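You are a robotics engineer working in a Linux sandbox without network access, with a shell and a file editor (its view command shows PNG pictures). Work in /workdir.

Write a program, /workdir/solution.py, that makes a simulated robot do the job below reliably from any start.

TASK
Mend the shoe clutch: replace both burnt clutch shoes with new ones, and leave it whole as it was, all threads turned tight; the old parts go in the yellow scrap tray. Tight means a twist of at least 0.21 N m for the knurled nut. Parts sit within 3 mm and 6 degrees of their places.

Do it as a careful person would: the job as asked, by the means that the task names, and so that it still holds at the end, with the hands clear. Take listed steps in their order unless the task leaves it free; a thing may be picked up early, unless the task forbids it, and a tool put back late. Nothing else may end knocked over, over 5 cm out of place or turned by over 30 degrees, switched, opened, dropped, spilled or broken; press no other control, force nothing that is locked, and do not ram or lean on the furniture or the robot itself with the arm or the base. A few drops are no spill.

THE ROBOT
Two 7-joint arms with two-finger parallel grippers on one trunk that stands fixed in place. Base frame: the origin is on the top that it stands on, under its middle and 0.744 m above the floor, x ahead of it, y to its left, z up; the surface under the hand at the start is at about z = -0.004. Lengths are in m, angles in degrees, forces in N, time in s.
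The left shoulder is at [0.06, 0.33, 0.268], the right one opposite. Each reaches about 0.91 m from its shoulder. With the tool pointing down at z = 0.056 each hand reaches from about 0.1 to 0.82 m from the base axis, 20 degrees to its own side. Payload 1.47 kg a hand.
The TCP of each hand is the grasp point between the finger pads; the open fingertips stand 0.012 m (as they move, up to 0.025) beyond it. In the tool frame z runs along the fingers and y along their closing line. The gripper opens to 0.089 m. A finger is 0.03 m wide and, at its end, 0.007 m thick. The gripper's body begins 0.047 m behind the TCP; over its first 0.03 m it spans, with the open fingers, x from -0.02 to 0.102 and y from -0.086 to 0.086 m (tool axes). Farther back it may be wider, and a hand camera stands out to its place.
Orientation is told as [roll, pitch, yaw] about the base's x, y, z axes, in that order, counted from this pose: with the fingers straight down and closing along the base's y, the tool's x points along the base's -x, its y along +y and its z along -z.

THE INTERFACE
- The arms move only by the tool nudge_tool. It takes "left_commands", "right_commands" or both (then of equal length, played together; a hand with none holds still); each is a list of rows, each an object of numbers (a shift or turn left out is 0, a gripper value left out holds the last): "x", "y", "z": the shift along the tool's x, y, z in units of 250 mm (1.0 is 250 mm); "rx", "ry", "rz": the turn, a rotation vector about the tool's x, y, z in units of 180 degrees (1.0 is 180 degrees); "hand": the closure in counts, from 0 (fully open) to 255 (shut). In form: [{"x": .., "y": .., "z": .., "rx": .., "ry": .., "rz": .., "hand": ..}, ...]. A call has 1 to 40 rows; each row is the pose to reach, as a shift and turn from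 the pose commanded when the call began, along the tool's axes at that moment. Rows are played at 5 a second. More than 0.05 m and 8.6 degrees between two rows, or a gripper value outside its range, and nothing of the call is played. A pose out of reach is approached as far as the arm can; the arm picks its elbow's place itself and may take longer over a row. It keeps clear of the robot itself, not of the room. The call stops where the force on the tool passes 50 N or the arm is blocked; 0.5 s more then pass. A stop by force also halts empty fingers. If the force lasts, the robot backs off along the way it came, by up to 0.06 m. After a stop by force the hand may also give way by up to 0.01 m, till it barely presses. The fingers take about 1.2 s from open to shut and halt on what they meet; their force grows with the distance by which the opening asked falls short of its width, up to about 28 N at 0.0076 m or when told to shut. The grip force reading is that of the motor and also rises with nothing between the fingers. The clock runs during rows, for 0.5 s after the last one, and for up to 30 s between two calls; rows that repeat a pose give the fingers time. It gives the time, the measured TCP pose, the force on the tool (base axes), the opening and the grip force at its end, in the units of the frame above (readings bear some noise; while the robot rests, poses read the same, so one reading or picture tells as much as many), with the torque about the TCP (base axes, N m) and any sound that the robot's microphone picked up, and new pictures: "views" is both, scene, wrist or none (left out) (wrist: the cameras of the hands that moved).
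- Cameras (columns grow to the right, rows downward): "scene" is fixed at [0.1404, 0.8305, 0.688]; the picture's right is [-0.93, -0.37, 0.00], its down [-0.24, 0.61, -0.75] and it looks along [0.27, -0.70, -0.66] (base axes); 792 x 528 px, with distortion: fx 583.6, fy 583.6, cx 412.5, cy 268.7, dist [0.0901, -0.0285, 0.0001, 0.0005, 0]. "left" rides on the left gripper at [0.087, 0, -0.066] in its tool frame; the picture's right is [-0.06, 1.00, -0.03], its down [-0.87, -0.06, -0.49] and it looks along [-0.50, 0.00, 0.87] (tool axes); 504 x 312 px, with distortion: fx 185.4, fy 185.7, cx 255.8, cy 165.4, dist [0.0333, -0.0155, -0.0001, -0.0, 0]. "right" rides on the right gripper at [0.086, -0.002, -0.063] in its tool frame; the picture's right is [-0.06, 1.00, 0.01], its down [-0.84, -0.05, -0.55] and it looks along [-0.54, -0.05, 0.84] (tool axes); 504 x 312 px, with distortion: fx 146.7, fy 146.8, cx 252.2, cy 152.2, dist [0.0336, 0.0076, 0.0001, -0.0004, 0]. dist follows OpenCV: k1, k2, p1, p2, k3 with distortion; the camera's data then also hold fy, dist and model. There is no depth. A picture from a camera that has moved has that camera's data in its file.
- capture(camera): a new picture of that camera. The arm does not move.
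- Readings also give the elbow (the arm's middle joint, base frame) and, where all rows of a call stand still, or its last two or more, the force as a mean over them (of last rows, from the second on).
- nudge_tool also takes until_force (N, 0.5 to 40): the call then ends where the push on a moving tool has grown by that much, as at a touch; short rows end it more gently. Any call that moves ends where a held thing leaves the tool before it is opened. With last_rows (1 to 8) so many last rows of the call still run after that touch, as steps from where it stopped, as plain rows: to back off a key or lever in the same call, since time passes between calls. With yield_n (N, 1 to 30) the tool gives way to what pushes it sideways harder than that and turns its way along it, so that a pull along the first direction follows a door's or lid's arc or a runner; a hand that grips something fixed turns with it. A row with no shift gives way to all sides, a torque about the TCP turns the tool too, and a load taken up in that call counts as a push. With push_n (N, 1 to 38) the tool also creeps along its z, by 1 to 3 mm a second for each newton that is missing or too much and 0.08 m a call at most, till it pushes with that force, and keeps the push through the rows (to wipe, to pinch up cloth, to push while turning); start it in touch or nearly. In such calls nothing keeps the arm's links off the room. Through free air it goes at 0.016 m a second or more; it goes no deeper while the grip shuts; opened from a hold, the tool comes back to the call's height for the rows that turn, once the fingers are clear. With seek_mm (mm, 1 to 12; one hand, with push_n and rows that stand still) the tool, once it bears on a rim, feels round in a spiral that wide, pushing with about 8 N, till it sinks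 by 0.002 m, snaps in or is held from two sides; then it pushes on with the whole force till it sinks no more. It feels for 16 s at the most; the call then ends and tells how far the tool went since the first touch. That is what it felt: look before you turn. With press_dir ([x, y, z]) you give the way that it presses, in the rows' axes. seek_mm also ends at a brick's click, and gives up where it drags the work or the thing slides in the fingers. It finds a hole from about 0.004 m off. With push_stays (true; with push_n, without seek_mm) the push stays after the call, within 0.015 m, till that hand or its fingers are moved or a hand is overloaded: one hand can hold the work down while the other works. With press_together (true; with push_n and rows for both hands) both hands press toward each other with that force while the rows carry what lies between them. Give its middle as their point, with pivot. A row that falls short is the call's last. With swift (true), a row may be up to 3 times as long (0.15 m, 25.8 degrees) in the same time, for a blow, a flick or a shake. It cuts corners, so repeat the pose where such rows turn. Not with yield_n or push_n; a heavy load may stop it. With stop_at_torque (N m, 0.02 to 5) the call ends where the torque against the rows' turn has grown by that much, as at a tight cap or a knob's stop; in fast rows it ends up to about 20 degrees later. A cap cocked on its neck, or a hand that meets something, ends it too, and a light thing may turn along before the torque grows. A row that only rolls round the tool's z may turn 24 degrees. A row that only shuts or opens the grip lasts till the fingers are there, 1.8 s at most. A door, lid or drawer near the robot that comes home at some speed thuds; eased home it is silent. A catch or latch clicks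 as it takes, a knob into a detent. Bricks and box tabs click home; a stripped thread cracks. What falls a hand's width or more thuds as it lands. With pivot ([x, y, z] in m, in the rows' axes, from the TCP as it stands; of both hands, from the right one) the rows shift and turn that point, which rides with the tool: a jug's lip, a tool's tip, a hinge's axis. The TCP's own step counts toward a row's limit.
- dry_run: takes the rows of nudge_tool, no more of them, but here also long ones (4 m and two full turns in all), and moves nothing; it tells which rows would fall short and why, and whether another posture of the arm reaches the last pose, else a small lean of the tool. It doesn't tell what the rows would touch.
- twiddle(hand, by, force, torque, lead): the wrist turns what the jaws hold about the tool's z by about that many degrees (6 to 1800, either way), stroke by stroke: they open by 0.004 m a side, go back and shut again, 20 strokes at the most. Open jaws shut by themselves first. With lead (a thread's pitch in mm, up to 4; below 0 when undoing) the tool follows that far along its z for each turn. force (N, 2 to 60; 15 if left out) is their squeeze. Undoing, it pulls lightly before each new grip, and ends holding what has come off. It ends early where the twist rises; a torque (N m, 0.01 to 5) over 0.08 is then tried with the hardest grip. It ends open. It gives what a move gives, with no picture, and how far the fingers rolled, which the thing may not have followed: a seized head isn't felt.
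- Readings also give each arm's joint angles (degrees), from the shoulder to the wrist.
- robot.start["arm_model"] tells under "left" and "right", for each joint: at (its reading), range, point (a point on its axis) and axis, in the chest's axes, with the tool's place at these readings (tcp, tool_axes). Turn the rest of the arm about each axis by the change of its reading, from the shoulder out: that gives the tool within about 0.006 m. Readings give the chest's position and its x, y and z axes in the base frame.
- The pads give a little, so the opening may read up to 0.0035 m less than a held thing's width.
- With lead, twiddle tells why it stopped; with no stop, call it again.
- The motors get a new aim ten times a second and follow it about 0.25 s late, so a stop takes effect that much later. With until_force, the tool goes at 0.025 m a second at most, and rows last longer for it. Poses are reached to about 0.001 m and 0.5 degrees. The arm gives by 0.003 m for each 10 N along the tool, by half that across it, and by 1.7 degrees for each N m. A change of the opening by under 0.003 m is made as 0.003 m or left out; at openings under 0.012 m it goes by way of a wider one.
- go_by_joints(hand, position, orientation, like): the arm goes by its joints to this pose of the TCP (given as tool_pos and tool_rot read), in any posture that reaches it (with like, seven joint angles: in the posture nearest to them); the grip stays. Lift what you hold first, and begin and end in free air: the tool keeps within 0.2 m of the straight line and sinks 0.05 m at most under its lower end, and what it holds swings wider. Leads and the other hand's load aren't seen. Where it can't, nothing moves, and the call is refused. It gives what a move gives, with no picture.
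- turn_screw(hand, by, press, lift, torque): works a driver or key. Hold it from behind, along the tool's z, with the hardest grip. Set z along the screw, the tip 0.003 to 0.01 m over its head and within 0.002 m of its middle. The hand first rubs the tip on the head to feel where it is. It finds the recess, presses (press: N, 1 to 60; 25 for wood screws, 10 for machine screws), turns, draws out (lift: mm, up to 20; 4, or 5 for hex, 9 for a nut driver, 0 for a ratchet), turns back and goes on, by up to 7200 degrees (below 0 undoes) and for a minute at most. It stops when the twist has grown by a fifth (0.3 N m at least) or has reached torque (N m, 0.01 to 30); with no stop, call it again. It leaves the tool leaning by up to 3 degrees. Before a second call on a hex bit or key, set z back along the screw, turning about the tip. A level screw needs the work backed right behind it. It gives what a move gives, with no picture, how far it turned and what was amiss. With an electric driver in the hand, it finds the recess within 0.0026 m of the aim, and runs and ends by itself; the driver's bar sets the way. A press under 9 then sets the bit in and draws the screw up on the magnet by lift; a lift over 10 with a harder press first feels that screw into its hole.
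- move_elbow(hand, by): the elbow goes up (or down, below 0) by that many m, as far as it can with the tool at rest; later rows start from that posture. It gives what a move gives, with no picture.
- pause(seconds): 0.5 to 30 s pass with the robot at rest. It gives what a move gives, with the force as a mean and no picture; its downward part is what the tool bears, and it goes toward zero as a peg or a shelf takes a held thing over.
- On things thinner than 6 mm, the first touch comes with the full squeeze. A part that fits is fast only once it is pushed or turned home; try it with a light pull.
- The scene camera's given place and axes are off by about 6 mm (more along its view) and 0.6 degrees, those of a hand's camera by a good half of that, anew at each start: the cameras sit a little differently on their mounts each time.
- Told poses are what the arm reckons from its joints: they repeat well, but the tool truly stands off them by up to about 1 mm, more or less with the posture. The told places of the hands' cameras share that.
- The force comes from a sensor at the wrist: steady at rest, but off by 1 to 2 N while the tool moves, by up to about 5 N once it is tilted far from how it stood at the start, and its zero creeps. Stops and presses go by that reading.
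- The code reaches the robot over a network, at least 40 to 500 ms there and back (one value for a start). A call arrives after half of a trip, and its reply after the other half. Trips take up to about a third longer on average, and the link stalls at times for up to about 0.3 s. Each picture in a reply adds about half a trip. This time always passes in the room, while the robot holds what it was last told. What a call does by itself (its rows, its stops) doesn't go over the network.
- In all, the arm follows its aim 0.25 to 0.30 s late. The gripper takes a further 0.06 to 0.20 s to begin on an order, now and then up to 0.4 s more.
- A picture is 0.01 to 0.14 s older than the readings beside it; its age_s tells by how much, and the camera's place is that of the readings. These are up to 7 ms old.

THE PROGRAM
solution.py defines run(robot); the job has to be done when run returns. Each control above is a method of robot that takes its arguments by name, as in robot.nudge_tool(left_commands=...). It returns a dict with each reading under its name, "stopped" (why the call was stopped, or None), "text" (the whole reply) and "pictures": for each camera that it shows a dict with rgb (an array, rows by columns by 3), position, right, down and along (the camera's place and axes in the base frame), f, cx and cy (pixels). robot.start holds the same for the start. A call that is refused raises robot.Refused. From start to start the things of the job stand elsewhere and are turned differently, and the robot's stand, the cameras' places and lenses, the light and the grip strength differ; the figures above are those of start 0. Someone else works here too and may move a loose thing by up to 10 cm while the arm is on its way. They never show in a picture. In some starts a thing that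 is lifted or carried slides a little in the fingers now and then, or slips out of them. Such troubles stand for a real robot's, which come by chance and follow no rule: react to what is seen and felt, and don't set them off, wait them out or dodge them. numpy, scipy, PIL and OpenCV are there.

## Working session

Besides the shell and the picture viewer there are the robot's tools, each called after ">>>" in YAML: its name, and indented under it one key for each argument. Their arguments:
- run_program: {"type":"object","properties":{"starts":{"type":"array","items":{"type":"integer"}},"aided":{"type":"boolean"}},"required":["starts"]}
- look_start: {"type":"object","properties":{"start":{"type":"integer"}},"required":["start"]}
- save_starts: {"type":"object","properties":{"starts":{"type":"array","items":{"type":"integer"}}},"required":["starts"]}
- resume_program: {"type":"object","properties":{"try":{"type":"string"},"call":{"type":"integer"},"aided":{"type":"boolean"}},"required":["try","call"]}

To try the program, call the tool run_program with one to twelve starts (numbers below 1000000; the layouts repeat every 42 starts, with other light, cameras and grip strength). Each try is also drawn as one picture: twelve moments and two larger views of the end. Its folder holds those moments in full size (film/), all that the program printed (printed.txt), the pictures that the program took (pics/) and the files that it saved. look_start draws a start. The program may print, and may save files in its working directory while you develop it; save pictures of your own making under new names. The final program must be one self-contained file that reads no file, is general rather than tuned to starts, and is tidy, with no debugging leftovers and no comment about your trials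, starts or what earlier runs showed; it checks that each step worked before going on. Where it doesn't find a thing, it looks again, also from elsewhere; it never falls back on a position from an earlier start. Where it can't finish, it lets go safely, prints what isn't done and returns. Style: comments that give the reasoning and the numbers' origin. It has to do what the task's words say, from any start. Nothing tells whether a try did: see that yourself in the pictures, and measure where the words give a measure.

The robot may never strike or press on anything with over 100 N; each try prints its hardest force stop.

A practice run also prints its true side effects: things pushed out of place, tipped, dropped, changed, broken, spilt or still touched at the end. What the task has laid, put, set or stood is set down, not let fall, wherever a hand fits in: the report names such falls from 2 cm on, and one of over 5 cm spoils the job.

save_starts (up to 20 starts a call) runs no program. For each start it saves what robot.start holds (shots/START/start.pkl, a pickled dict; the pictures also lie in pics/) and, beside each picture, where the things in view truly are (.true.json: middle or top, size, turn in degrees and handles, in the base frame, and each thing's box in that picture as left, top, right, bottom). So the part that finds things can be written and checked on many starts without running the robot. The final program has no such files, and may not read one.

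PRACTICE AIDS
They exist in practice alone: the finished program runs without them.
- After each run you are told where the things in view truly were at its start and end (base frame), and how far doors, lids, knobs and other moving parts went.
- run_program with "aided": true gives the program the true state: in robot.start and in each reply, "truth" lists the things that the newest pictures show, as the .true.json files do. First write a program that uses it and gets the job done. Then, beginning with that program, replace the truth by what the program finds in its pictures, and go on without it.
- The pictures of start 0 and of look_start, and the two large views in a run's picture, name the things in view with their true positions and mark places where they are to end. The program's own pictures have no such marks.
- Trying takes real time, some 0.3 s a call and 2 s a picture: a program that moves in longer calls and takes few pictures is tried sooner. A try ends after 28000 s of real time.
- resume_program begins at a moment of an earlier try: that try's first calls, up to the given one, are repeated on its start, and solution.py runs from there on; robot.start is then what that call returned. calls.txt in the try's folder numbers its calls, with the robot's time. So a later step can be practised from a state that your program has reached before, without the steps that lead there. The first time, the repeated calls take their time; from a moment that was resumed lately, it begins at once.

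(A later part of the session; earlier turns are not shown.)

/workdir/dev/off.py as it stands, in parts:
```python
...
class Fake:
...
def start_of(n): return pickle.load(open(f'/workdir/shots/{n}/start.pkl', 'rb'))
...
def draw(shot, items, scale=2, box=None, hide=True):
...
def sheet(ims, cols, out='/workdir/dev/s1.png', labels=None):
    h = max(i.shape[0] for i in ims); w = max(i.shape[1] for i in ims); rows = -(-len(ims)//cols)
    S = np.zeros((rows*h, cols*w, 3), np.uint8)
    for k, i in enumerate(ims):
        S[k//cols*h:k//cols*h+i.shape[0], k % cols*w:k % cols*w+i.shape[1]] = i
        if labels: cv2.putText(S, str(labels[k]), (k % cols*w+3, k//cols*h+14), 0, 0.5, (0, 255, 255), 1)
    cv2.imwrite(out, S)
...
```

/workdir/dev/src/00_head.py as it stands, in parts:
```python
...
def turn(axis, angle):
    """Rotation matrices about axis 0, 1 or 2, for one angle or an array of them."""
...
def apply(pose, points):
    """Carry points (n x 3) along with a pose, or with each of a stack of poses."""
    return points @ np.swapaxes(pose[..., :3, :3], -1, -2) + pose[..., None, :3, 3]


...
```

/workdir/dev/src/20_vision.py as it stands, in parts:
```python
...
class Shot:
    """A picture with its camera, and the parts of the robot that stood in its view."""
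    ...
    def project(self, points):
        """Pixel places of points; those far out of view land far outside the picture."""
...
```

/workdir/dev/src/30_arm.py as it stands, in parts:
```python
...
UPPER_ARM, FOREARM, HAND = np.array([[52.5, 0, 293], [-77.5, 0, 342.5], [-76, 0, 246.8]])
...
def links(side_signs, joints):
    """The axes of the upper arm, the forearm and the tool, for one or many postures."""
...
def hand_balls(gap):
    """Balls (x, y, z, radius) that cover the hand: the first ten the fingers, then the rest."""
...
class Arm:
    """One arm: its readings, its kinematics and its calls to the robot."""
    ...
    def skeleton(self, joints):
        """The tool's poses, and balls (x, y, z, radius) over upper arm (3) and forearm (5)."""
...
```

View /workdir/dev/s1.png

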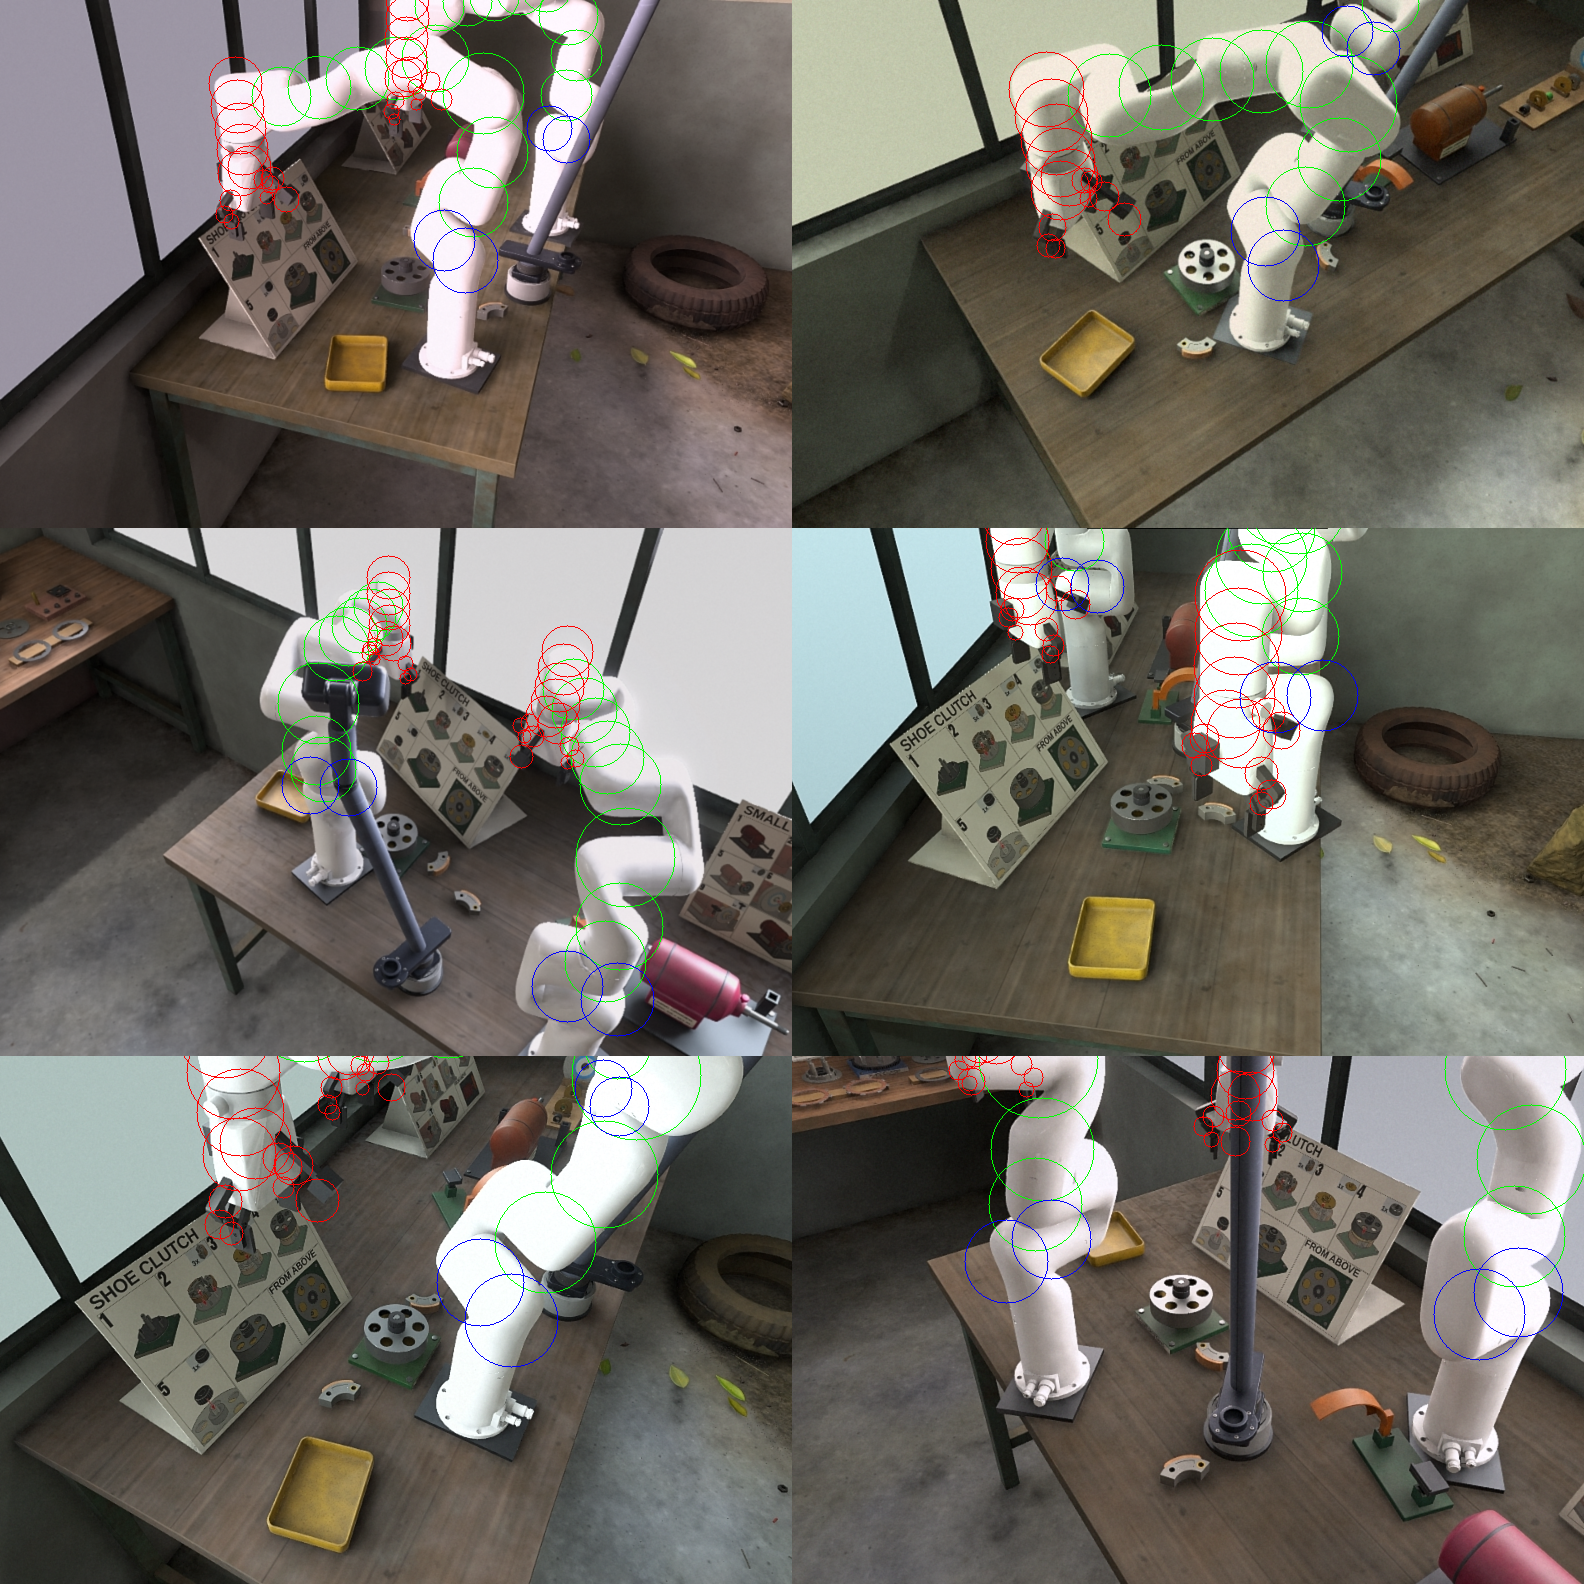

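```bash
cd /workdir/dev && cat > t.py <<'E'
from off import *
ims=[]; hs=[]
def balls(a):
    q=a.joints*a.signs; up,fo,wr,ax=links(a.signs,a.joints); l2=turn(2,q[0])@turn(1,q[1])
    el=a.shoulder+up@UPPER_ARM; w=el+fo@FOREARM; out=[]
    for o,R,bs in ((a.shoulder,l2,[(0,0,0,58),(0,75,0,58),(0,70,95,58),(0,0,100,58),(0,0,180,54)]),(a.shoulder,up,[(25,0,240,54)]),
                   (el,fo,[(0,0,0,55),(0,-70,0,55),(-77,-65,0,55),(-77,0,0,55),(-77,0,70,50),(-77,0,140,50),(-77,0,205,50),(-77,0,275,48)]),
                   (w,wr,[(0,0,0,48),(0,52,0,46),(-76,45,0,46)])):
        for b in bs: out.append(np.r_[o+R@b[:3],b[3]])
    return out
def over(n,k=1,arm=True):
    st=start_of(n); F=Fake(st); s=Shot(st['pictures']['scene'],[]); im=draw(s,[],k); at=[]
    for side in ('left','right'):
        a=Arm(F,side); tool,b=a.skeleton(a.joints); h=hand_balls(89)[10:]
        for col,bs in (((0,200,0),balls(a) if arm else []),((0,0,255),np.c_[apply(tool,h[:,:3]),h[:,3]])):
            for x in bs:
                c=apply(inv(s.camera),x[None,:3])[0]
                if c[2]>150:
                    u,v=s.project(x[None,:3])[0]*k; cv2.circle(im,(int(u),int(v)),int(k*x[3]*s.data['f']/c[2]),col,1)
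        at.append((s.project(apply(tool,np.array([[20,0,-90.]])))[0], (inv(tool)@s.camera)[:3,3]))
    return im,at
for n in (9,23,33,35): ims.append(over(n)[0])
sheet(ims,2)
for n in pickle.load(open('lay.pkl','rb')):
    im,at=over(n,2,False)
    for (u,v),e in at:
        if 60<v<470 and 60<u<730 and len(hs)<15: hs.append(cv2.getRectSubPix(im,(320,330),(2*u,2*v)))
sheet(hs,5,'s2.png')
E
time python3 t.py | cut -c1-350
```

```text
real	0m3.711s
user	0m3.611s
sys	0m0.323s
```

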